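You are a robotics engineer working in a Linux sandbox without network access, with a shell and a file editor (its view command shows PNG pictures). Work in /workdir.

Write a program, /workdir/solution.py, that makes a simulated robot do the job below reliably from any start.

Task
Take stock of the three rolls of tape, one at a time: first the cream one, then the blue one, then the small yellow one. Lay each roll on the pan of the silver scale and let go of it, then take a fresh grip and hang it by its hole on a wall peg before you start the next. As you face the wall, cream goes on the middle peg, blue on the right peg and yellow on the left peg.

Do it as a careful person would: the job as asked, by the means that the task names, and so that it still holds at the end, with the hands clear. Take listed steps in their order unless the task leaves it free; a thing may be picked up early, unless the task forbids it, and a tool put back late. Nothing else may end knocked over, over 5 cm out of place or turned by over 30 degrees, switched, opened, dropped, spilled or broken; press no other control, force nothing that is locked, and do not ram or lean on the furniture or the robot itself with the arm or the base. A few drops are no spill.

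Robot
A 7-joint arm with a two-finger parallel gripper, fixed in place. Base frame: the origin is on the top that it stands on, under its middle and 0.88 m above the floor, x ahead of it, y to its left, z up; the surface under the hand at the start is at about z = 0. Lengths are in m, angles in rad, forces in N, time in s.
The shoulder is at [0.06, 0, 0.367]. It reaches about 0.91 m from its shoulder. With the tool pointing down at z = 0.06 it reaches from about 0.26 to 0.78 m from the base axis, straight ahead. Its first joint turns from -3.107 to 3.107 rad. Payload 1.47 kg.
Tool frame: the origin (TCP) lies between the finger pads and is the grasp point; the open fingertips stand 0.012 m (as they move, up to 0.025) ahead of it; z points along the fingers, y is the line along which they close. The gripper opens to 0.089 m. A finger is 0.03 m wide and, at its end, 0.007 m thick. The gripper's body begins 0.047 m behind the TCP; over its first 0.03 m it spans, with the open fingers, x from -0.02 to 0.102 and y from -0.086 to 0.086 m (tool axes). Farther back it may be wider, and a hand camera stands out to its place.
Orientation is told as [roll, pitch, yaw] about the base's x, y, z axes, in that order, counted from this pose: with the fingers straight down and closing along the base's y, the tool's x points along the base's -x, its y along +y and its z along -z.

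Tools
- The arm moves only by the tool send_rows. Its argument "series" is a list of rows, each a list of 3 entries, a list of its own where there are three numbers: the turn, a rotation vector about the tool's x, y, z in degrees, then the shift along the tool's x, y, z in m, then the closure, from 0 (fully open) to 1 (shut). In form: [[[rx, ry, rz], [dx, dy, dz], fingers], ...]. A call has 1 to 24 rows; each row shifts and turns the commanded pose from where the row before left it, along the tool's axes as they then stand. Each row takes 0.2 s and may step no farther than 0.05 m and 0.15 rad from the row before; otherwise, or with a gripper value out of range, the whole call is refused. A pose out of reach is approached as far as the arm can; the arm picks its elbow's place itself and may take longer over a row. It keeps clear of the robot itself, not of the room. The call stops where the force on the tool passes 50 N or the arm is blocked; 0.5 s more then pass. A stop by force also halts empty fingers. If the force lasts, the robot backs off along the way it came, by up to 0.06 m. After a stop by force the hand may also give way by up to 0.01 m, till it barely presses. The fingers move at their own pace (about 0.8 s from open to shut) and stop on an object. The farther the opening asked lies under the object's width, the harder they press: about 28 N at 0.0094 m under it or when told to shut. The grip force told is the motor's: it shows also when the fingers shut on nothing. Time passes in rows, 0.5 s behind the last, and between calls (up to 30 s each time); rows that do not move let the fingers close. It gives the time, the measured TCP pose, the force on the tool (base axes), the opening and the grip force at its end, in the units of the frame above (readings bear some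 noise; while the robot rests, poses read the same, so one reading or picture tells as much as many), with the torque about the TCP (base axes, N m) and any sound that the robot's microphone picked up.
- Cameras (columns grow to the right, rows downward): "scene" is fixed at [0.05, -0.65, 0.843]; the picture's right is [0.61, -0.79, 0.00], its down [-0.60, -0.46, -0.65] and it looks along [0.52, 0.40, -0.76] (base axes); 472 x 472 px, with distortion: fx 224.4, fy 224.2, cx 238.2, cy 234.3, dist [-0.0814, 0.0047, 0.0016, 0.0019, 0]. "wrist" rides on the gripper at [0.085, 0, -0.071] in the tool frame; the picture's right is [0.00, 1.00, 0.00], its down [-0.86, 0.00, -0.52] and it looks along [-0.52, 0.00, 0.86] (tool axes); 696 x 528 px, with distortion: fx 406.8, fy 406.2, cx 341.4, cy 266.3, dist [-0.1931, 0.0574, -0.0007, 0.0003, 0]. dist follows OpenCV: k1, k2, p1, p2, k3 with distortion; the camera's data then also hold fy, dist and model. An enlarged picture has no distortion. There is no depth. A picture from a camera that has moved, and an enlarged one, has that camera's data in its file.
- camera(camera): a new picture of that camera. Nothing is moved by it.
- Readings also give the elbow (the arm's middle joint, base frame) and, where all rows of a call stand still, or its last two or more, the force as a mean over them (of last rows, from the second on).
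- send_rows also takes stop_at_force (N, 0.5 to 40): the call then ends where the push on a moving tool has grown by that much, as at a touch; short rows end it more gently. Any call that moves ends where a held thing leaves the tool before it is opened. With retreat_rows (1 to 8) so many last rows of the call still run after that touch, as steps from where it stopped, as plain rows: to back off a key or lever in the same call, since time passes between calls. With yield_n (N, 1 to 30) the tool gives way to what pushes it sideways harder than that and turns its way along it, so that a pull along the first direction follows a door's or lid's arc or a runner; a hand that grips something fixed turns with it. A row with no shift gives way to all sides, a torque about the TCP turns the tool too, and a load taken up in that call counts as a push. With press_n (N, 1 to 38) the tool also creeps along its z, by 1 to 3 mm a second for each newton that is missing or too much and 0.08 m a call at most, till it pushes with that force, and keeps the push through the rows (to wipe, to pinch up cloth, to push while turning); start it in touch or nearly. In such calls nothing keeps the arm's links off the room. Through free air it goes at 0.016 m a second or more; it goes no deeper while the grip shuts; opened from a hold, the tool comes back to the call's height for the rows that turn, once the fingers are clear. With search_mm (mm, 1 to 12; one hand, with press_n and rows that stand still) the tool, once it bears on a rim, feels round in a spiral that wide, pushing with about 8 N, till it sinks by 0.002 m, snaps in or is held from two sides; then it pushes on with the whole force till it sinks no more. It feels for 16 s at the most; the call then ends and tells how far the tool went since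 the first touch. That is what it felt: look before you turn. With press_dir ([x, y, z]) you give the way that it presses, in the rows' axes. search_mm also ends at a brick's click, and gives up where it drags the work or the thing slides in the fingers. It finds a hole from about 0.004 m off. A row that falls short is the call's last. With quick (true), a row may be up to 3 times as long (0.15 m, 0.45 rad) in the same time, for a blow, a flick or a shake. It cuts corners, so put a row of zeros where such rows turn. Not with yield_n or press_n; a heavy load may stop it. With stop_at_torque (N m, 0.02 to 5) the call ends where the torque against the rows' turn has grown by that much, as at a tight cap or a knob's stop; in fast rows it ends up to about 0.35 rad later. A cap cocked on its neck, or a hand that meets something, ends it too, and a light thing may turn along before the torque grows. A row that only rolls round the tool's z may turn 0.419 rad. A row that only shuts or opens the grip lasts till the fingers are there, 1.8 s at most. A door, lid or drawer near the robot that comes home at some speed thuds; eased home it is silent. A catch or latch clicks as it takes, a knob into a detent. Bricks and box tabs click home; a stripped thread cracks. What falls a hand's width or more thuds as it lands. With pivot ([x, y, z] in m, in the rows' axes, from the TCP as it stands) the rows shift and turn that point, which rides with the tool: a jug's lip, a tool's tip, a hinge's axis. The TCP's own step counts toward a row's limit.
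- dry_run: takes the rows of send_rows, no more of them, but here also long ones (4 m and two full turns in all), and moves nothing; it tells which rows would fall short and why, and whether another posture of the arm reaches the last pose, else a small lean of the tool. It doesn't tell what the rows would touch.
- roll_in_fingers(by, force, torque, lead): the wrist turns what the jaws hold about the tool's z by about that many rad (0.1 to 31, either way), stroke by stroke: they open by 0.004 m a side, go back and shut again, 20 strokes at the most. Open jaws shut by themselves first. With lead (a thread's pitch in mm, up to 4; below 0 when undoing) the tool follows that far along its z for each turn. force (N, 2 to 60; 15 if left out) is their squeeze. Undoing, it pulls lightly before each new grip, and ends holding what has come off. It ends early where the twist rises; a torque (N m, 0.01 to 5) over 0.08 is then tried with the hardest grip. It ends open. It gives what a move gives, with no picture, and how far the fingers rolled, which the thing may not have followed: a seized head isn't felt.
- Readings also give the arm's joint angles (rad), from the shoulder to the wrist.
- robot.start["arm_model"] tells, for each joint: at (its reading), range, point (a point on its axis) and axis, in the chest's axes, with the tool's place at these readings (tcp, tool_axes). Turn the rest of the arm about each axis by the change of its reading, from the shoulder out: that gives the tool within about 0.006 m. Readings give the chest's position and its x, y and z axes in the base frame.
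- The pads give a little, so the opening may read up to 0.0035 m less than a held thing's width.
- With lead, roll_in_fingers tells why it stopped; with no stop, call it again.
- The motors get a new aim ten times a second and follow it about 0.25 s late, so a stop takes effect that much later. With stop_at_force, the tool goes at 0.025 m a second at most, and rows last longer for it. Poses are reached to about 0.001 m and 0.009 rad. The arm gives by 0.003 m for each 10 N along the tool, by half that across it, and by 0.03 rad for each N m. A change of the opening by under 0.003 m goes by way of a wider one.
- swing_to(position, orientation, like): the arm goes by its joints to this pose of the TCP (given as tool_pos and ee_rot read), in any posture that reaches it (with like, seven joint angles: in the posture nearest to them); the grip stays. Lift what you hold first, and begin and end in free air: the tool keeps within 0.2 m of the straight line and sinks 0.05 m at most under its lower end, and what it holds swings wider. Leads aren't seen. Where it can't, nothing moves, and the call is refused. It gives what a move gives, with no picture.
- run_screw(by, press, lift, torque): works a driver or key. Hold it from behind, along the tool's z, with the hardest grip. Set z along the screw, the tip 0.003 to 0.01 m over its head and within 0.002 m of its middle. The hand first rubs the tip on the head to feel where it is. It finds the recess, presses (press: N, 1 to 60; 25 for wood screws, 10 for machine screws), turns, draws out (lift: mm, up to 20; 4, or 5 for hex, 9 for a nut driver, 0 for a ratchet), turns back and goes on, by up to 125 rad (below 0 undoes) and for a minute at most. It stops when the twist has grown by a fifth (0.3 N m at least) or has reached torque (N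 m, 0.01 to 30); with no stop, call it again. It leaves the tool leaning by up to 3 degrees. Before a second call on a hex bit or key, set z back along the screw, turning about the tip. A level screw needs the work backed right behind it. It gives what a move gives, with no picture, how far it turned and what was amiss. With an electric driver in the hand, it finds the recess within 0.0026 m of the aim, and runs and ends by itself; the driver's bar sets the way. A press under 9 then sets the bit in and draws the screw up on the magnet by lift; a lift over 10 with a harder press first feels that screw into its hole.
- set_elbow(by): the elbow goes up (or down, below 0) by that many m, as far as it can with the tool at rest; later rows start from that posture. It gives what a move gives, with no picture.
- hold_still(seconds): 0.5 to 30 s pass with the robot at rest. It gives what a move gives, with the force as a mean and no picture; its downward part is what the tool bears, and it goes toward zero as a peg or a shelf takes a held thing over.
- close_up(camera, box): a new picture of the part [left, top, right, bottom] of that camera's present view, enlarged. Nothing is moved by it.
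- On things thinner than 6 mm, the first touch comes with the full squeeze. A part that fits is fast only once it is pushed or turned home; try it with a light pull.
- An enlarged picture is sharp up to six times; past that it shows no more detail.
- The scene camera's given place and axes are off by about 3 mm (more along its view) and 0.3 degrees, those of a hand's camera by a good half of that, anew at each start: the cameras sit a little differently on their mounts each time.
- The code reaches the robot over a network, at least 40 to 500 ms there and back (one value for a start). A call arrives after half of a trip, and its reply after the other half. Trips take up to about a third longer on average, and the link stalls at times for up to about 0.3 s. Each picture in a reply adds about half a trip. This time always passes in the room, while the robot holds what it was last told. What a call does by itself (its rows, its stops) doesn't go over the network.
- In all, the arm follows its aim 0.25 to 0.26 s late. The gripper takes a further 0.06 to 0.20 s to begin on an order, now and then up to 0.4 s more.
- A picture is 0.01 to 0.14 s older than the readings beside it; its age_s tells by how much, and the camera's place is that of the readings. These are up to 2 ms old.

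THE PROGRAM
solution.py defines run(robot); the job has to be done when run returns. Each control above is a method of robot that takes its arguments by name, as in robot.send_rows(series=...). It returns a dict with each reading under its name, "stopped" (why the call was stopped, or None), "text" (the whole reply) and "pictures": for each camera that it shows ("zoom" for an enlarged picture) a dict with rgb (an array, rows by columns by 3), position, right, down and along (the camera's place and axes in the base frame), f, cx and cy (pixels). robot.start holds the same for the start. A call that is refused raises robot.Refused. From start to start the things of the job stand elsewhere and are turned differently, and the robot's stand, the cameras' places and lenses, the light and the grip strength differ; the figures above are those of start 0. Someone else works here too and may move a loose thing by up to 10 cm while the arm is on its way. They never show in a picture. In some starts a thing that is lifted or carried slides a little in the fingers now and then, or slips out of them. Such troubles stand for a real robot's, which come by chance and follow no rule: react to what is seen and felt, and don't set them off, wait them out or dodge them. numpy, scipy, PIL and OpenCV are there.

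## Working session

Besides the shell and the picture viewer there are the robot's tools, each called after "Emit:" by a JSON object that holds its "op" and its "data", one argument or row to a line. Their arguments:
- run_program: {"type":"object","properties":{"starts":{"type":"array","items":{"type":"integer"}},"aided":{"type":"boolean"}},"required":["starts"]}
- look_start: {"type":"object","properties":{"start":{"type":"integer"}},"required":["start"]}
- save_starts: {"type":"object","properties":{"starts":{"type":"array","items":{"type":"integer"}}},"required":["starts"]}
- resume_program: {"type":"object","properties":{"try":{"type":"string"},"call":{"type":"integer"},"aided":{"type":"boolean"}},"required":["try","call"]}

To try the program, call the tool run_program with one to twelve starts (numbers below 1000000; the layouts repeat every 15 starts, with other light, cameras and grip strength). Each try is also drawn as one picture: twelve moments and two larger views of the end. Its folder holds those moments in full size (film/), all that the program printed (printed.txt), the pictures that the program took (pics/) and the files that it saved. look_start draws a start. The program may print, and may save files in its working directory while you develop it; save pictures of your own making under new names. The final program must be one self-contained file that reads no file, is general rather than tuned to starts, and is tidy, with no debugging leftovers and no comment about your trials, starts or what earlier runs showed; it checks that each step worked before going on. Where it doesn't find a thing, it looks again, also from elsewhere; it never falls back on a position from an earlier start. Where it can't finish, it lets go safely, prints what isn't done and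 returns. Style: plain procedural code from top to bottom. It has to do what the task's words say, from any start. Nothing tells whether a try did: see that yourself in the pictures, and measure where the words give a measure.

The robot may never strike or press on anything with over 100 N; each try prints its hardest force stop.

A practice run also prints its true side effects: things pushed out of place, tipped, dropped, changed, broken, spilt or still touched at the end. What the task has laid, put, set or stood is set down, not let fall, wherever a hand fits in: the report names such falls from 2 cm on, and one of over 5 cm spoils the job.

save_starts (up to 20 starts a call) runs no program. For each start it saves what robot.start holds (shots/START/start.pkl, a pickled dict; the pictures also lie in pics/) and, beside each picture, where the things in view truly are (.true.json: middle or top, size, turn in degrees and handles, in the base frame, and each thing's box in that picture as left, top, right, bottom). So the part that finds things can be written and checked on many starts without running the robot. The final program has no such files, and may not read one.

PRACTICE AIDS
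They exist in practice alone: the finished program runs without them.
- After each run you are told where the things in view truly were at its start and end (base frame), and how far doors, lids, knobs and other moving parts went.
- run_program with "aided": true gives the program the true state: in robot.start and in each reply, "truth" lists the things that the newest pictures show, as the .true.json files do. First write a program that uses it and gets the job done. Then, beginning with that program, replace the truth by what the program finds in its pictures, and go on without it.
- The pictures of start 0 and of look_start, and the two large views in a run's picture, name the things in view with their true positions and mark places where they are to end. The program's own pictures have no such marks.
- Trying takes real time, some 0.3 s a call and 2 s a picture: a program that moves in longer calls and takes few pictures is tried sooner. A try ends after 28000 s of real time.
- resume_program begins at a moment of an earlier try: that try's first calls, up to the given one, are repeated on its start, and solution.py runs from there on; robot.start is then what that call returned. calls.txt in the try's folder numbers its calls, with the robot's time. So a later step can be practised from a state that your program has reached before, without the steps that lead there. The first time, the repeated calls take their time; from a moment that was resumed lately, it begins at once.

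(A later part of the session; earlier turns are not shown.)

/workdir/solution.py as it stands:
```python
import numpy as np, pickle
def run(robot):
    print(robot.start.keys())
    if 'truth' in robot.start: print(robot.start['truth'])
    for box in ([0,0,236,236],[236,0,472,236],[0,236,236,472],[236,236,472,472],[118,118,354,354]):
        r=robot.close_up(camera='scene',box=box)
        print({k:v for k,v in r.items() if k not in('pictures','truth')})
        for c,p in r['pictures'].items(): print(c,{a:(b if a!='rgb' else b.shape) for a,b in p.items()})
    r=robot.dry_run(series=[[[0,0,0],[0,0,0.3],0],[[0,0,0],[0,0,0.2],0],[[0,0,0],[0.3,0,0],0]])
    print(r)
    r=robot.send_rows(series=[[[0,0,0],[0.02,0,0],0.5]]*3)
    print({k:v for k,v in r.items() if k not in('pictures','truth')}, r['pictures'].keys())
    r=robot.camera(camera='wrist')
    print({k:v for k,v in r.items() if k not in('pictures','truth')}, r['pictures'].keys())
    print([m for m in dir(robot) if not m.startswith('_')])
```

```bash
cd /workdir; ls -R runs/003_start2; cat runs/003_start2/calls.txt | cut -c1-200;  python3 -c "
from PIL import Image
import glob
f=sorted(glob.glob('runs/003_start2/pics/*zoom*.png'))
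im=Image.new('RGB',(472*3,472*2))
for i,(a,b) in enumerate([(0,0),(1,0),(0,1),(1,1),(2,0)]): im.paste(Image.open(f[i]),(472*a,472*b))
im.paste(Image.open(sorted(glob.glob('runs/003_start2/pics/*wrist*.png'))[-1]).resize((472,358)),(944,472))
im.save('/tmp/a.png')"
```

```text
runs/003_start2:
calls.txt
film
film.png
pics
printed.txt
solution.py

runs/003_start2/film:
00_0s.png
01_0s.png
02_0s.png
03_0s.png
04_0s.png
05_0s.png
06_2s.png
07_2s.png
08_2s.png
09_2s.png
10_2s.png
11_2s.png

runs/003_start2/pics:
000_scene.json
000_scene.png
000_wrist.json
000_wrist.png
001_zoom.json
001_zoom.png
002_zoom.json
002_zoom.png
003_zoom.json
003_zoom.png
004_zoom.json
004_zoom.png
005_zoom.json
005_zoom.png
008_wrist.json
008_wrist.png
1 0.1 s close_up
2 0.2 s close_up
3 0.4 s close_up
4 0.6 s close_up
5 0.7 s close_up
6 0.9 s dry_run
7 2.1 s send_rows
8 2.2 s camera
```

View /tmp/a.png

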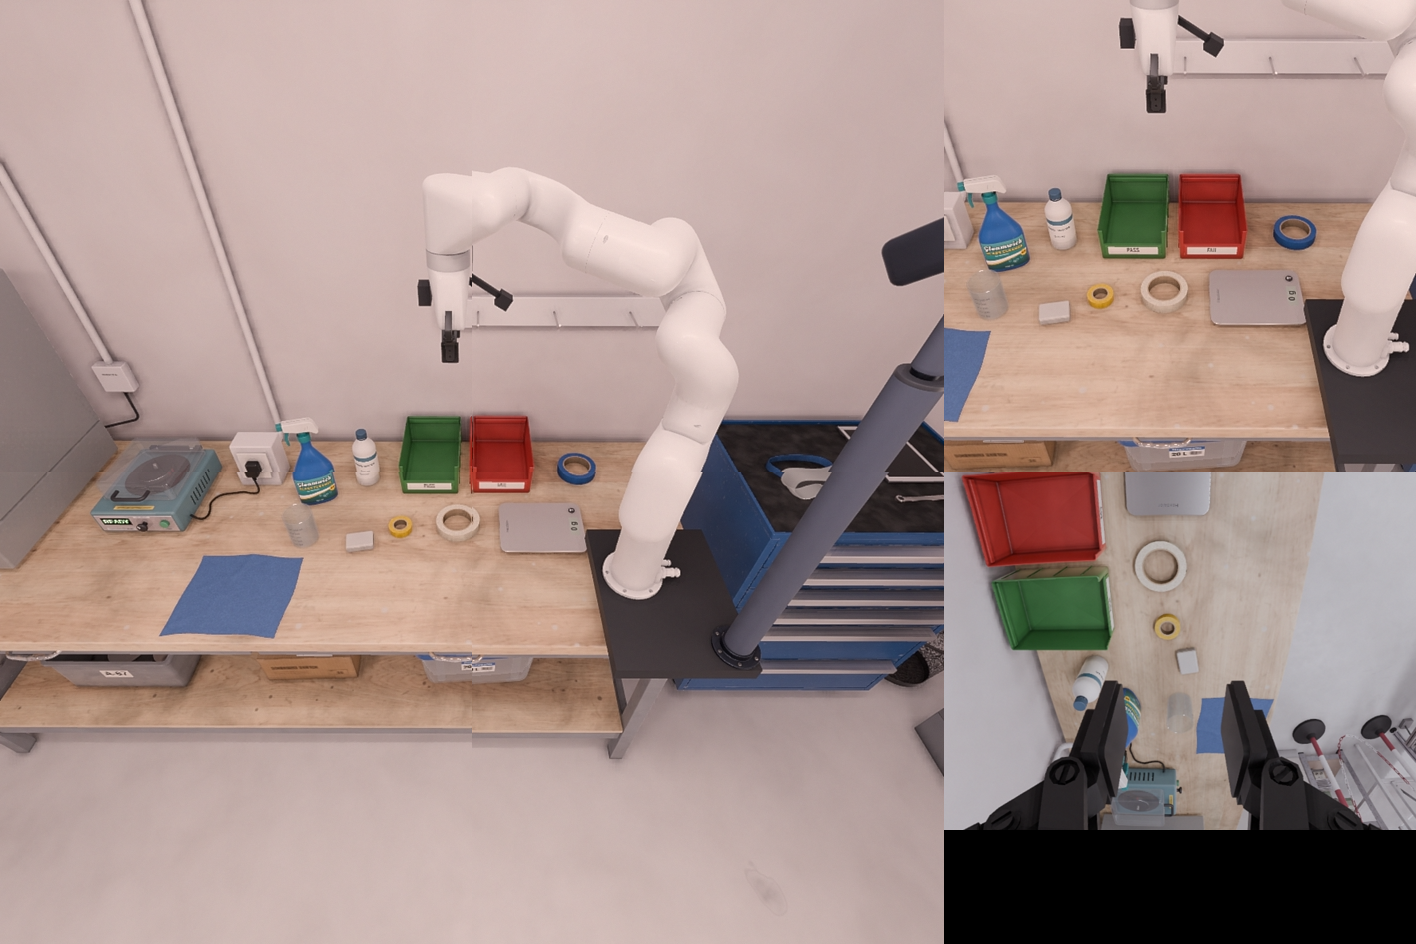

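View /workdir/runs/003_start2/film.png

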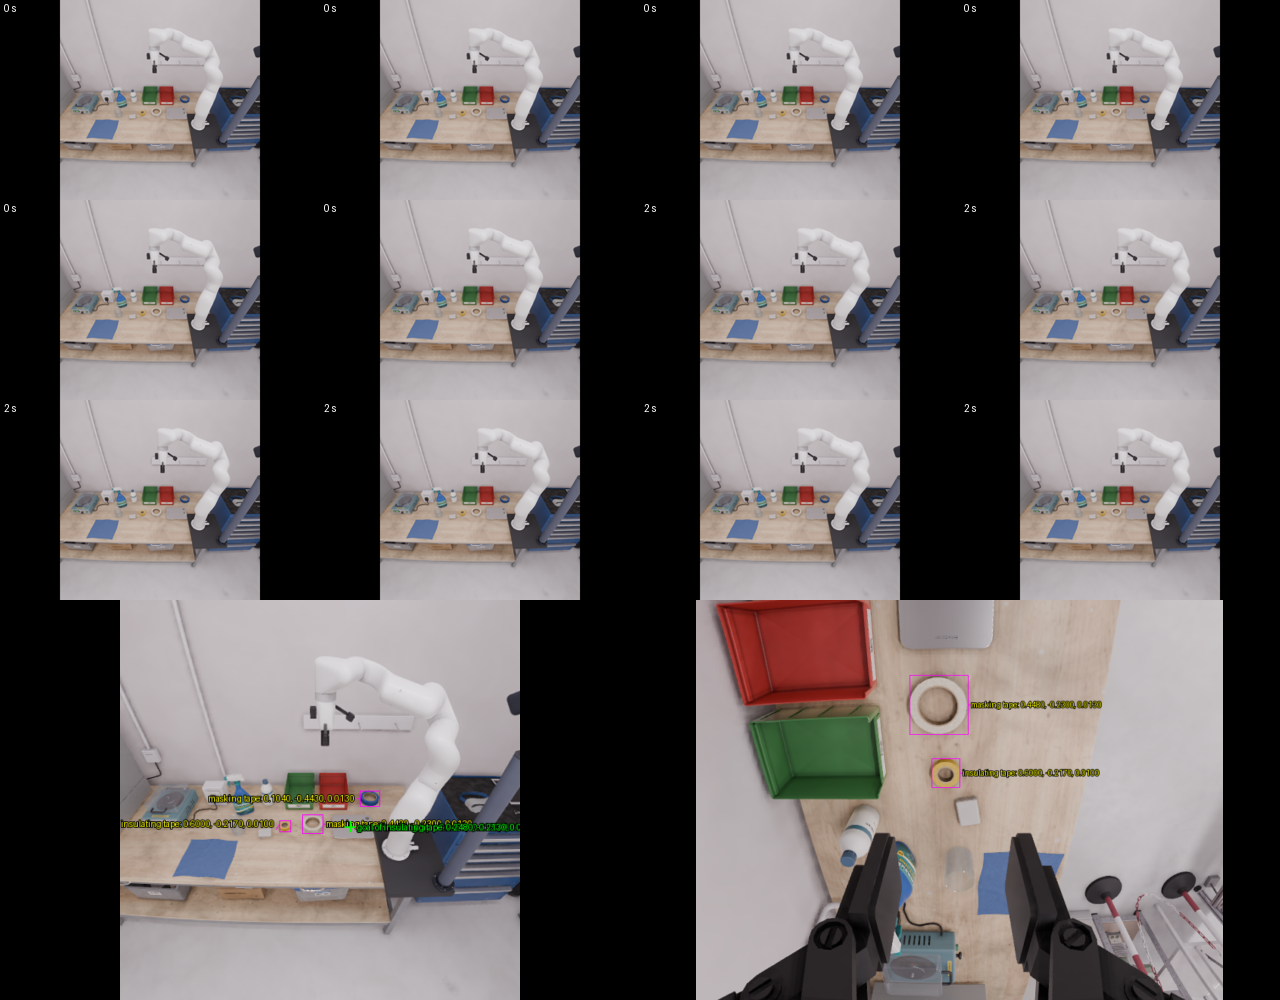

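```bash
mkdir -p /workdir/dev; cd /workdir/dev; cat > u.py <<'EOF'
import numpy as np, pickle, json, glob, cv2
from PIL import Image
def loadpic(path):
    path=path.replace('.png','').replace('.json','')
    d=json.load(open(path+'.json'))
    p={k:(np.array(v,float) if isinstance(v,list) else v) for k,v in d.items()}
    p['rgb']=np.array(Image.open(path+'.png').convert('RGB'))
    return p
def start(s): return pickle.load(open(f'/workdir/shots/{s}/start.pkl','rb'))
def truth(s):
    seen={}
    for c in ['scene','wrist']:
      for t in json.load(open(f'/workdir/shots/{s}/pics/000_{c}.true.json'))['things']:
        seen[(t['name'],tuple(t.get('centre',t.get('top'))))]=t
    return list(seen.values())
def KD(p):
    return np.array([[p['f'],0,p['cx']],[0,p.get('fy',p['f']),p['cy']],[0,0,1.]]),np.array(p.get('dist',np.zeros(5)),float)
def axes(p): return np.array([p['right'],p['down'],p['along']])
def proj(p,X):
    X=np.asarray(X,float).reshape(-1,3); c=(X-p['position'])@axes(p).T
    K,D=KD(p)
    return cv2.projectPoints(c,np.zeros(3),np.zeros(3),K,D)[0].reshape(-1,2)
def rays(p,uv):
    K,D=KD(p)
    n=cv2.undistortPointsIter(np.asarray(uv,float).reshape(-1,1,2),K,D,None,None,(3,50,1e-9)).reshape(-1,2)
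    return np.c_[n,np.ones(len(n))]@axes(p)
def onz(p,uv,z):
    d=rays(p,uv); return p['position']+d*((z-p['position'][2])/d[:,2])[:,None]
def ortho(p,z,x0,x1,y0,y1,res):
    xs=np.arange(x0,x1,res); ys=np.arange(y1,y0,-res)
    X,Y=np.meshgrid(xs,ys); uv=proj(p,np.c_[X.ravel(),Y.ravel(),np.full(X.size,z)]).astype(np.float32).reshape(*X.shape,2)
    return cv2.remap(p['rgb'],uv[...,0],uv[...,1],cv2.INTER_LINEAR)
def sheet(ims,cols,out,size=None):
    ims=[Image.fromarray(i) if isinstance(i,np.ndarray) else (Image.open(i).convert('RGB') if isinstance(i,str) else i) for i in ims]
    if size: ims=[i.resize((size,int(i.height*size/i.width)),Image.LANCZOS) for i in ims]
    w=max(i.width for i in ims);h=max(i.height for i in ims)
    im=Image.new('RGB',(w*cols,h*((len(ims)+cols-1)//cols)))
    for k,i in enumerate(ims): im.paste(i,(w*(k%cols),h*(k//cols)))
    im.save(out)
EOF
python3 -c "
from u import *
ims=[]
for s in [0,1,2,4,5,9,10,12]:
    p=start(s)['pictures']['scene']
    o=ortho(p,0.1,-0.4,0.4,-0.4,0.4,0.002).copy()
    for v in range(0,400,50):
        cv2.line(o,(v,0),(v,399),(255,0,0) if v==200 else (0,200,0),1);cv2.line(o,(0,v),(399,v),(255,0,0) if v==200 else (0,200,0),1)
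    ims.append(o)
sheet(ims,4,'/tmp/a.png')
for s in range(4):
    m=start(s)['arm_model']; print(m['range'][0],m['range'][1],m['range'][3],m['range'][5])
"
```

```text
[-3.05433, 3.05433] [-2.02458, 2.05949] [-0.05236, 3.15905] [-1.65806, 3.10669]
[-3.05433, 3.05433] [-2.02458, 2.05949] [-0.05236, 3.15905] [-1.65806, 3.10669]
[-3.05433, 3.05433] [-2.02458, 2.05949] [-0.05236, 3.15905] [-1.65806, 3.10669]
[-3.05433, 3.05433] [-2.02458, 2.05949] [-0.05236, 3.15905] [-1.65806, 3.10669]
```

View /tmp/a.png

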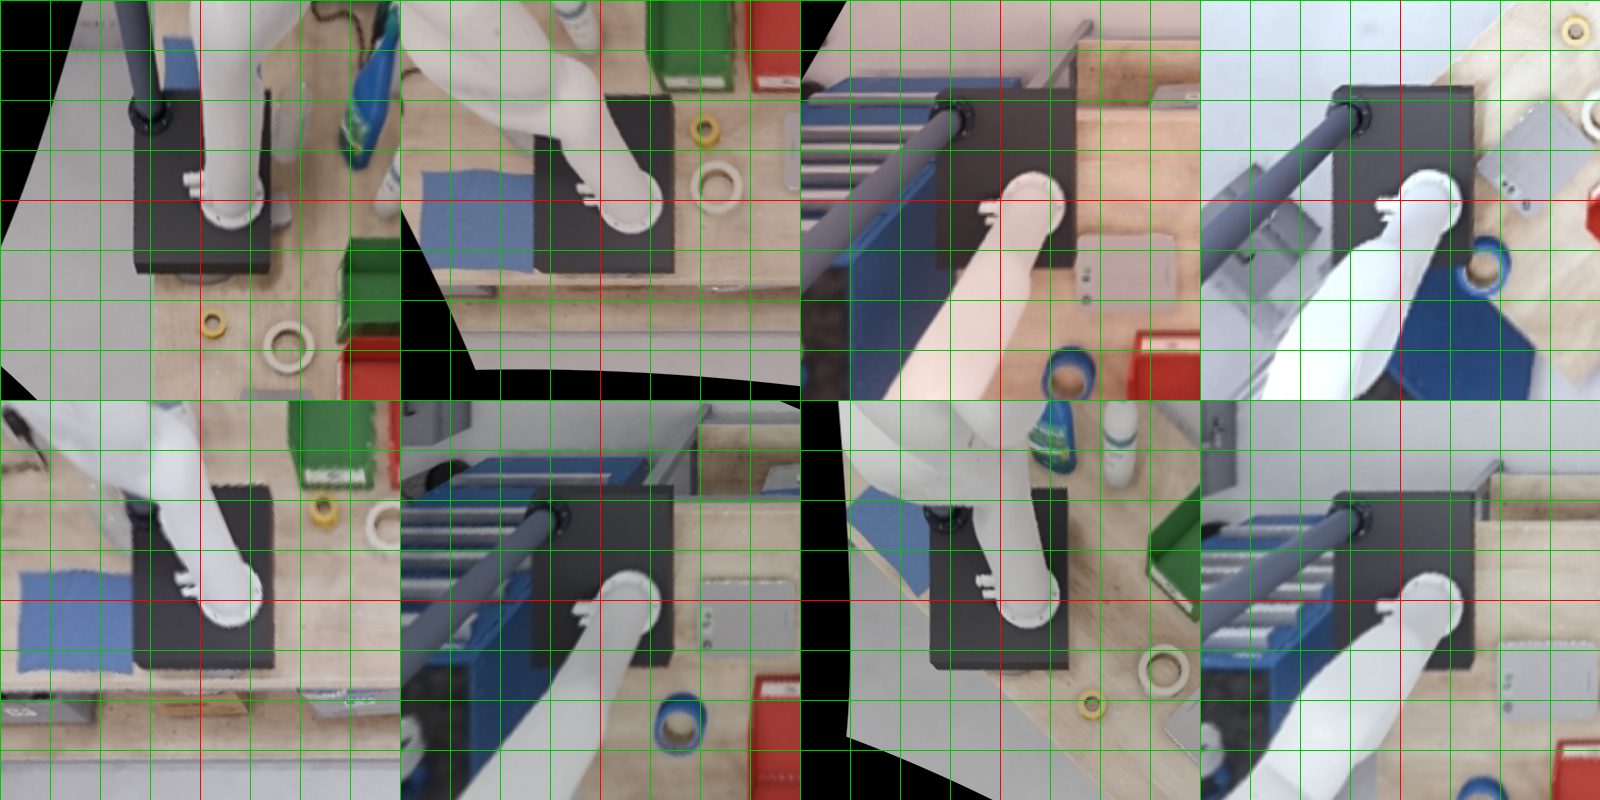

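```bash
cd /workdir/dev; cat > kin0.py <<'EOF'
import numpy as np
from scipy.spatial.transform import Rotation as Rot
DOWN=np.diag([-1.,1,-1])
def rv(v): return Rot.from_rotvec(v).as_matrix()
def tool_pose(r): return np.array(r['tool_pos']), Rot.from_euler('xyz',r['ee_rot']).as_matrix()@DOWN
def rpy(R):
    import warnings
    with warnings.catch_warnings():
        warnings.simplefilter('ignore')
        return Rot.from_matrix(R@DOWN).as_euler('xyz').tolist()
def frame(z,x):
    z=np.array(z,float);z/=np.linalg.norm(z);x=np.array(x,float);x=x-z*(x@z);x/=np.linalg.norm(x)
    return np.c_[x,np.cross(z,x),z]
ARM={}
def load_arm(st):
    m=st['arm_model'];C=np.array(st['chest axes']).T;o=np.array(st['chest position'])
    ax=np.array(m['axis'])@C.T;ax/=np.linalg.norm(ax,axis=1)[:,None]
    ARM.update(at=np.array(m['at']),lo=np.array(m['range'])[:,0],hi=np.array(m['range'])[:,1],pt=np.array(m['point'])@C.T+o,ax=ax,tcp=C@m['tcp']+o,R=C@np.array(m['tool_axes']).T)
    K=np.zeros((7,3,3))
    for i,a in enumerate(ax): K[i]=[[0,-a[2],a[1]],[a[2],0,-a[0]],[-a[1],a[0],0]]
    ARM['K']=K;ARM['K2']=K@K
def chain(Q):
    Q=np.atleast_2d(Q);d=Q-ARM['at'];n=len(Q)
    R=np.tile(np.eye(3),(n,1,1));t=np.zeros((n,3));Rs=[];ts=[]
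    for i in range(7):
        E=np.eye(3)+np.sin(d[:,i])[:,None,None]*ARM['K'][i]+(1-np.cos(d[:,i]))[:,None,None]*ARM['K2'][i]
        p=ARM['pt'][i];w=R@p+t;R=R@E;t=w-R@p
        Rs.append(R);ts.append(t)
    return np.stack(Rs,1),np.stack(ts,1)
def fk(Q):
    Rs,ts=chain(Q);return Rs[:,6]@ARM['tcp']+ts[:,6],Rs[:,6]@ARM['R']
def ik(P,R,Q,iters=40):
    Q=np.array(np.atleast_2d(Q),float)
    for k in range(iters+1):
        Rs,ts=chain(Q);p=Rs[:,6]@ARM['tcp']+ts[:,6];Rt=Rs[:,6]@ARM['R']
        e=np.c_[P-p,0.3*Rot.from_matrix(R@Rt.transpose(0,2,1)).as_rotvec()]
        if k==iters or np.abs(e).max()<2e-5:break
        a=np.einsum('nkij,kj->nki',Rs,ARM['ax']);c=np.einsum('nkij,kj->nki',Rs,ARM['pt'])+ts
        J=np.concatenate([np.cross(a,p[:,None]-c),0.3*a],2)
        dq=(J@np.linalg.solve(J.transpose(0,2,1)@J+4e-4*np.eye(6),e[...,None]))[...,0]
        dq*=np.minimum(1,0.4/(np.abs(dq).max(1)+1e-9))[:,None]
        Q=np.clip(Q+dq,ARM['lo']+.06,ARM['hi']-.06)
    return Q,np.linalg.norm(e,axis=1)
EOF
python3 -c "
from u import *
from kin0 import *
np.set_printoptions(precision=4,suppress=True,linewidth=150)
for s in [0,1,2]:
    load_arm(start(s))
    Rs,ts=chain(np.zeros(7))
    print(np.einsum('kij,kj->ki',Rs[0],ARM['pt'])+ts[0]) if s==0 else 0; print(np.einsum('kij,kj->ki',Rs[0],ARM['ax'])) if s==0 else 0;print(fk(np.zeros(7)))
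    for s2 in range(3,7):
        st=start(s2);print(fk(st['joint angles'])[0]-st['tool_pos'])
"
cat > ex1.py <<'EOF'
def go(robot,r,P,R):
    q,e=ik(np.array(P,float),R,r['joint angles'],100)
    try:
        r2=robot.swing_to(position=list(map(float,P)),orientation=rpy(R),like=q[0].tolist())
    except robot.Refused as ex:
        print('refused',P,ex);return r
    print(np.round(P,3),'err %.4f'%e[0],'t',r2['t'],'dq',np.round(np.array(r2['joint angles'])-q[0],3),r2['joint angles'],r2['tool_pos'],r2['stopped'],'fkerr',np.round(fk(r2['joint angles'])[0][0]-r2['tool_pos'],4))
    return r2
def zoom_on(robot,P,half):
    import cv2
    p=robot.start['pictures']['scene']
    c=np.array([p['right'],p['down'],p['along']])@(np.array(P)-p['position'])
    u=p['cx']+p['f']*c[0]/c[2];v=p['cy']+p['f']*c[1]/c[2]
    robot.close_up(camera='scene',box=[int(u-half),int(v-half),int(u+half),int(v+half)])
def run(robot):
    load_arm(robot.start);r=robot.start
    for yaw in (0,90,180,):
        r=go(robot,r,[0.45,0.1,0.45],rv([0,0,-np.radians(yaw)])@DOWN)
        if yaw==0:print(r['text'])
        zoom_on(robot,[0.45,0.1,0.56],70)
    r=go(robot,r,[0.45,0.1,0.45],rv([0,0,-np.radians(90)])@DOWN)
    r=robot.send_rows(series=[[[0,0,0],[0,0,0],0.6]]);print(r['grip_width'])
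    zoom_on(robot,[0.45,0.1,0.56],70)
    r=robot.send_rows(series=[[[0,0,0],[0,0,0],0.0]])
    r=go(robot,r,[0.50,-0.22,0.15],rv([0,np.radians(20),0])@DOWN);robot.camera(camera='wrist')
    r=go(robot,r,[0.32,-0.21,0.15],rv([0,np.radians(20),0])@DOWN);robot.camera(camera='wrist')
    r=go(robot,r,[0.62,-0.22,0.08],DOWN);robot.camera(camera='wrist')
    r=go(robot,r,[0.45,-0.25,0.4],rv([0,0,-np.radians(90)])@DOWN)
    r=go(robot,r,[0.40,-0.36,0.42],frame([0,-1,-0.7],[0,1,-1]));robot.camera(camera='wrist')
    r=go(robot,r,[0.49,-0.46,0.46],frame([-0.5,-.3,-1],[1,0,0]));robot.camera(camera='wrist')
    zoom_on(robot,[0.2,-0.53,0.43],25)
EOF
cat kin0.py ex1.py > ../solution.py
```

```text
[[ 0.06    0.0002  0.3668]
 [ 0.06    0.0002  0.3668]
 [ 0.06    0.0002  0.6598]
 [ 0.1126  0.0002  0.6598]
 [ 0.035   0.0002  1.0022]
 [ 0.035   0.0002  1.0022]
 [-0.041   0.0003  1.0993]]
[[ 0.      0.      1.    ]
 [-0.      1.      0.    ]
 [ 0.     -0.      1.    ]
 [ 0.0001  1.      0.    ]
 [ 0.0001 -0.      1.    ]
 [ 0.0001  1.     -0.    ]
 [ 0.      0.0001  1.    ]]
(array([[-0.041 ,  0.0003,  1.2491]]), array([[[-1.    , -0.0002,  0.    ],
        [ 0.0002, -1.    ,  0.0001],
        [ 0.    ,  0.0001,  1.    ]]]))
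[[-0.0006 -0.0003 -0.0004]]
[[-0.0001 -0.      0.0004]]
[[ 0.0009  0.0001 -0.0001]]
[[ 0.      0.0002 -0.0006]]
(array([[-0.041 , -0.0001,  1.2492]]), array([[[-1.    ,  0.0005, -0.    ],
        [-0.0005, -1.    ,  0.0001],
        [-0.    ,  0.0001,  1.    ]]]))
[[-0.0005 -0.0005 -0.0003]]
[[-0.     -0.0001  0.0005]]
[[ 0.0007 -0.0002  0.    ]]
[[ 0.      0.0001 -0.0004]]
(array([[-0.041 , -0.0001,  1.2495]]), array([[[-1.    , -0.0001,  0.0001],
        [ 0.0001, -1.    ,  0.0001],
        [ 0.0001,  0.0001,  1.    ]]]))
[[-0.0007 -0.0006  0.    ]]
[[-0.0002 -0.0003  0.0008]]
[[ 0.001  -0.0002  0.0003]]
[[-0.     -0.0001 -0.0001]]
```

Emit:
{"op": "run_program", "data": {
  "starts": [2]
}}

```text
start 2: the program ran to its end; ended at 27 s after 22 calls; force stops 0; side effects: none; picture: runs/004_start2/film.png
truly, at the start (base frame, m): masking tape middle [0.448, -0.23, 0.013], turned 171.0 degrees; parts scale pan top [0.248, -0.213, 0.018], turned -90.0 degrees; middle wall peg top [0.2, -0.53, 0.443], turned 180.0 degrees; masking tape middle [0.104, -0.443, 0.013], turned 36.0 degrees; right wall peg top [0.0, -0.53, 0.443], turned 180.0 degrees; insulating tape middle [0.6, -0.217, 0.01], turned 53.0 degrees; left wall peg top [0.4, -0.53, 0.443], turned 180.0 degrees
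truly, at the end (base frame, m): masking tape middle [0.448, -0.23, 0.013], turned 171.0 degrees; parts scale pan top [0.248, -0.213, 0.018], turned -90.0 degrees; middle wall peg top [0.2, -0.53, 0.443], turned 180.0 degrees; masking tape middle [0.104, -0.443, 0.013], turned 36.0 degrees; insulating tape middle [0.6, -0.217, 0.01], turned 53.0 degrees; left wall peg top [0.4, -0.53, 0.443], turned 180.0 degrees; lid middle [0.72, -0.415, 0.164], turned 180.0 degrees; red reject bin middle [0.33, -0.468, 0.05], turned 180.0 degrees; green pass bin middle [0.53, -0.468, 0.05], turned 180.0 degrees
truly, parts that move: right side bench drawer slides from 0 (shut) to 465 (open) mm: 0 at the start, 0 to 0 on the way, 0 at the end; parts scale tare button slides from 0 (shut) to 2 (open) mm: -0 at the start, -0 to -0 on the way, -0 at the end
[0.45 0.1  0.45] err 0.0000 t 1.9 dq [-0.024 -0.019  0.011 -0.002  0.016  0.01  -0.015] [-1.038, -0.564, 0.963, 1.929, 0.452, 1.56, 2.979] [0.4496, 0.1003, 0.4499] None fkerr [0.0001 0.0002 0.0003]
t: 1.9
tool_pos: [0.4496, 0.1003, 0.4499]
ee_rot: [-0.002, 0.002, 0.0]
wrist_force: [0.7, 0.6, 0.0]
moment: [0.01, 0.01, 0.04]
grip_width: 0.0884
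grip_force: 0.1
joint angles: [-1.038, -0.564, 0.963, 1.929, 0.452, 1.56, 2.979]
elbow: [0.0285, 0.1326, 0.6313]
chest position: [-0.0, -0.0001, 0.3672]
chest axes: [[1.0, 0.0001, 0.0], [-0.0001, 1.0, 0.0], [0.0, 0.0, 1.0]]
[0.45 0.1  0.45] err 0.2264 t 6.8 dq [ 1.388  2.845  1.986  0.101 -2.451 -1.026 -3.516] [-1.108, 1.079, 2.183, 1.869, -0.88, 1.923, -0.522] [0.4499, 0.1, 0.45] None fkerr [-0.0002  0.      0.0002]
[0.45 0.1  0.45] err 0.0000 t 9.3 dq [-0.016 -0.015  0.001  0.003  0.014 -0.008 -0.014] [-1.379, 0.763, 2.128, 1.908, -0.63, 1.679, 0.824] [0.4497, 0.0994, 0.4494] None fkerr [-0.0003 -0.0001  0.0002]
[0.45 0.1  0.45] err 0.0000 t 11.9 dq [-0.007 -0.009 -0.002  0.002  0.004 -0.007 -0.003] [-1.115, 1.068, 2.178, 1.869, -0.874, 1.915, -0.529] [0.4503, 0.1001, 0.4499] None fkerr [-0.0001 -0.0003  0.    ]
0.0364
[ 0.5  -0.22  0.15] err 0.0000 t 18.7 dq [-0.003 -0.019 -0.016 -0.004  0.018 -0.018  0.001] [-1.351, 1.698, 1.777, 1.679, -1.555, 2.119, -2.789] [0.5002, -0.2203, 0.1501] None fkerr [-0.0001 -0.0003  0.    ]
[ 0.32 -0.21  0.15] err 0.0000 t 20.4 dq [-0.019 -0.075 -0.029  0.006  0.033 -0.075 -0.006] [-1.953, 1.747, 1.737, 2.337, -1.44, 2.131, -2.714] [0.3198, -0.2096, 0.1494] None fkerr [ 0.0001 -0.0002  0.    ]
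[ 0.62 -0.22  0.08] err 0.0000 t 22.4 dq [-0.005 -0.069 -0.066 -0.01   0.077 -0.061  0.006] [-1.265, 1.751, 1.642, 1.548, -1.747, 1.639, -2.873] [0.6201, -0.2202, 0.0796] None fkerr [-0.0004 -0.0001  0.0003]
[ 0.45 -0.25  0.4 ] err 0.0000 t 25.2 dq [-0.036 -0.052 -0.039  0.002  0.045 -0.053 -0.02 ] [-1.663, 1.337, 2.136, 1.775, -1.183, 2.054, -1.293] [0.45, -0.25, 0.3998] None fkerr [-0.0004 -0.0005  0.    ]
[ 0.4  -0.36  0.42] err 0.0000 t 26.7 dq [-0.025 -0.052 -0.008 -0.009  0.037 -0.046  0.013] [-2.021, 1.129, 2.077, 2.307, -1.838, 1.934, -1.354] [0.4004, -0.3601, 0.4201] None fkerr [-0.0003 -0.0004  0.    ]
refused [0.49, -0.46, 0.46] it found no way there; nothing moved
```

```bash
cd /workdir/dev; ls ../runs/004_start2/pics; python3 -c "
from u import *
f=sorted(glob.glob('../runs/004_start2/pics/*zoom.png'))
sheet(f,3,'/tmp/a.png')
f=sorted(glob.glob('../runs/004_start2/pics/*wrist.png'))[1:5]
sheet(f,2,'/tmp/b.png')
"
```

```text
000_scene.json
000_scene.png
000_wrist.json
000_wrist.png
002_zoom.json
002_zoom.png
005_zoom.json
005_zoom.png
007_zoom.json
007_zoom.png
011_zoom.json
011_zoom.png
015_wrist.json
015_wrist.png
017_wrist.json
017_wrist.png
019_wrist.json
019_wrist.png
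023_wrist.json
023_wrist.png
025_wrist.json
025_wrist.png
026_zoom.json
026_zoom.png
```

View /tmp/a.png

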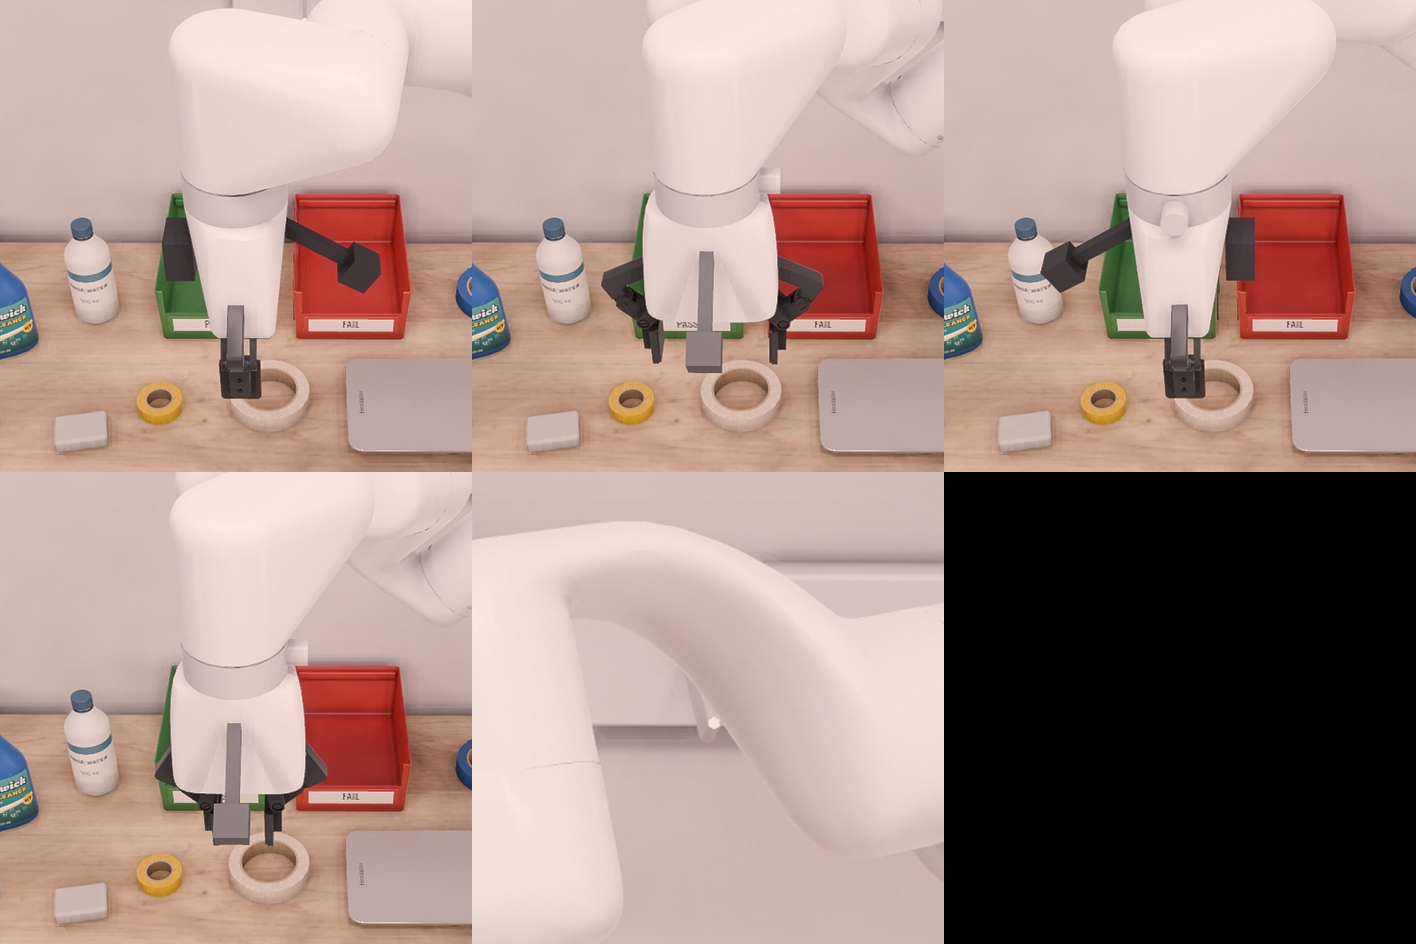

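View /tmp/b.png

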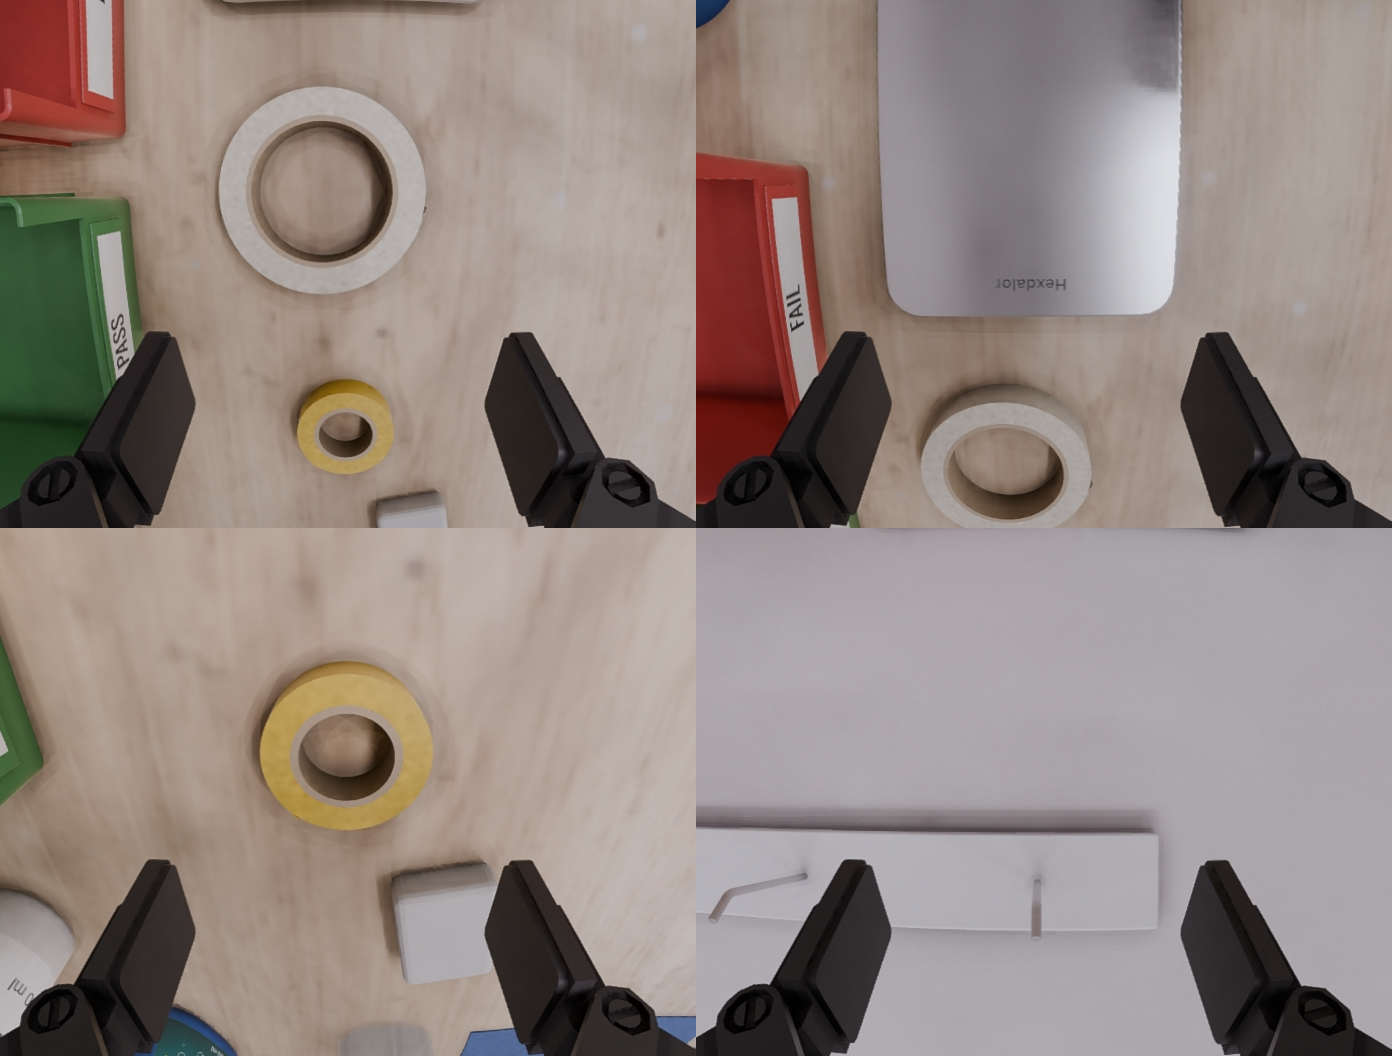

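Emit:
{"op": "save_starts", "data": {
  "starts": [15,16,17,18,19,20,21,22,23,24,25,26,27,28,29,30,31,32,33,34]
}}

```text
shots/15: start.pkl, pics/000_scene.true.json, pics/000_wrist.true.json
shots/16: start.pkl, pics/000_scene.true.json, pics/000_wrist.true.json
shots/17: start.pkl, pics/000_scene.true.json, pics/000_wrist.true.json
shots/18: start.pkl, pics/000_scene.true.json, pics/000_wrist.true.json
shots/19: start.pkl, pics/000_scene.true.json, pics/000_wrist.true.json
shots/20: start.pkl, pics/000_scene.true.json, pics/000_wrist.true.json
shots/21: start.pkl, pics/000_scene.true.json, pics/000_wrist.true.json
shots/22: start.pkl, pics/000_scene.true.json, pics/000_wrist.true.json
shots/23: start.pkl, pics/000_scene.true.json, pics/000_wrist.true.json
shots/24: start.pkl, pics/000_scene.true.json, pics/000_wrist.true.json
shots/25: start.pkl, pics/000_scene.true.json, pics/000_wrist.true.json
shots/26: start.pkl, pics/000_scene.true.json, pics/000_wrist.true.json
shots/27: start.pkl, pics/000_scene.true.json, pics/000_wrist.true.json
shots/28: start.pkl, pics/000_scene.true.json, pics/000_wrist.true.json
shots/29: start.pkl, pics/000_scene.true.json, pics/000_wrist.true.json
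shots/30: start.pkl, pics/000_scene.true.json, pics/000_wrist.true.json
shots/31: start.pkl, pics/000_scene.true.json, pics/000_wrist.true.json
shots/32: start.pkl, pics/000_scene.true.json, pics/000_wrist.true.json
shots/33: start.pkl, pics/000_scene.true.json, pics/000_wrist.true.json
shots/34: start.pkl, pics/000_scene.true.json, pics/000_wrist.true.json
```

Emit:
{"op": "save_starts", "data": {
  "starts": [35,36,37,38,39,40,41,42,43,44,45,46,47,48,49,50,51,52,53,54]
}}

```text
shots/35: start.pkl, pics/000_scene.true.json, pics/000_wrist.true.json
shots/36: start.pkl, pics/000_scene.true.json, pics/000_wrist.true.json
shots/37: start.pkl, pics/000_scene.true.json, pics/000_wrist.true.json
shots/38: start.pkl, pics/000_scene.true.json, pics/000_wrist.true.json
shots/39: start.pkl, pics/000_scene.true.json, pics/000_wrist.true.json
shots/40: start.pkl, pics/000_scene.true.json, pics/000_wrist.true.json
shots/41: start.pkl, pics/000_scene.true.json, pics/000_wrist.true.json
shots/42: start.pkl, pics/000_scene.true.json, pics/000_wrist.true.json
shots/43: start.pkl, pics/000_scene.true.json, pics/000_wrist.true.json
shots/44: start.pkl, pics/000_scene.true.json, pics/000_wrist.true.json
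shots/45: start.pkl, pics/000_scene.true.json, pics/000_wrist.true.json
shots/46: start.pkl, pics/000_scene.true.json, pics/000_wrist.true.json
shots/47: start.pkl, pics/000_scene.true.json, pics/000_wrist.true.json
shots/48: start.pkl, pics/000_scene.true.json, pics/000_wrist.true.json
shots/49: start.pkl, pics/000_scene.true.json, pics/000_wrist.true.json
shots/50: start.pkl, pics/000_scene.true.json, pics/000_wrist.true.json
shots/51: start.pkl, pics/000_scene.true.json, pics/000_wrist.true.json
shots/52: start.pkl, pics/000_scene.true.json, pics/000_wrist.true.json
shots/53: start.pkl, pics/000_scene.true.json, pics/000_wrist.true.json
shots/54: start.pkl, pics/000_scene.true.json, pics/000_wrist.true.json
```

```bash
cd /workdir/dev; python3 -c "
from u import *
for s in [0,15,30,45,1,16,31,46,13,28,43]:
    st=start(s);print(s,st['tool_pos'],st['pictures']['scene']['position'],st['pictures']['wrist']['f'],[(t['name'][:4],t.get('centre',t.get('top'))[:2]) for t in truth(s)][:5])
sheet([start(s)['pictures']['wrist']['rgb'] for s in range(15,55)],8,'/tmp/a.png',232)
sheet([start(s)['pictures']['scene']['rgb'] for s in range(15,55)],10,'/tmp/b.png',180)
"
```

```text
0 [0.3787, -0.0988, 0.5863] [ 0.05  -0.65   0.843] 406.8 [('mask', [0.188, -0.259]), ('part', [0.16, -0.443]), ('midd', [0.53, -0.45]), ('mask', [0.128, -0.744]), ('righ', [0.53, -0.65])]
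15 [0.2467, -0.2596, 0.6214] [ 0.4   -0.5    1.003] 406.8 [('mask', [0.188, -0.259]), ('part', [0.16, -0.443]), ('midd', [0.53, -0.45]), ('mask', [0.128, -0.744]), ('righ', [0.53, -0.65])]
30 [0.1567, -0.3588, 0.6111] [ 0.4   -0.5    1.003] 406.8 [('mask', [0.188, -0.259]), ('part', [0.16, -0.443]), ('midd', [0.53, -0.45]), ('mask', [0.128, -0.744]), ('righ', [0.53, -0.65])]
45 [0.265, -0.3791, 0.5684] [ 0.22  -0.65   1.003] 406.8 [('mask', [0.188, -0.259]), ('part', [0.16, -0.443]), ('midd', [0.53, -0.45]), ('mask', [0.128, -0.744]), ('righ', [0.53, -0.65])]
1 [0.0706, 0.385, 0.57] [ 0.4   -0.5    1.003] 406.8 [('mask', [0.216, 0.076]), ('part', [0.453, 0.16]), ('midd', [0.45, 0.53]), ('mask', [0.697, 0.171]), ('righ', [0.65, 0.53])]
16 [0.0432, 0.3174, 0.6129] [ 0.4   -0.5    1.003] 406.8 [('mask', [0.216, 0.076]), ('part', [0.453, 0.16]), ('midd', [0.45, 0.53]), ('mask', [0.697, 0.171]), ('righ', [0.65, 0.53])]
31 [0.2655, 0.3655, 0.5815] [ 0.22  -0.5    1.003] 406.8 [('mask', [0.216, 0.076]), ('part', [0.453, 0.16]), ('midd', [0.45, 0.53]), ('mask', [0.697, 0.171]), ('righ', [0.65, 0.53])]
46 [0.2375, 0.3971, 0.5578] [ 0.22  -0.5    0.843] 406.8 [('mask', [0.216, 0.076]), ('part', [0.453, 0.16]), ('midd', [0.45, 0.53]), ('mask', [0.697, 0.171]), ('righ', [0.65, 0.53])]
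13 [0.3731, -0.119, 0.5678] [0.4   0.5   0.843] 406.8 [('mask', [0.522, -0.015]), ('part', [0.298, 0.032]), ('midd', [0.25, -0.53]), ('mask', [0.129, -0.181]), ('insu', [0.694, 0.011])]
28 [0.1899, -0.384, 0.5497] [0.4   0.5   0.843] 406.8 [('mask', [0.522, -0.015]), ('part', [0.298, 0.032]), ('midd', [0.25, -0.53]), ('mask', [0.129, -0.181]), ('righ', [0.05, -0.53])]
43 [0.3891, -0.0053, 0.5342] [0.22  0.65  0.843] 406.8 [('mask', [0.522, -0.015]), ('part', [0.298, 0.032]), ('midd', [0.25, -0.53]), ('mask', [0.129, -0.181]), ('righ', [0.05, -0.53])]
```

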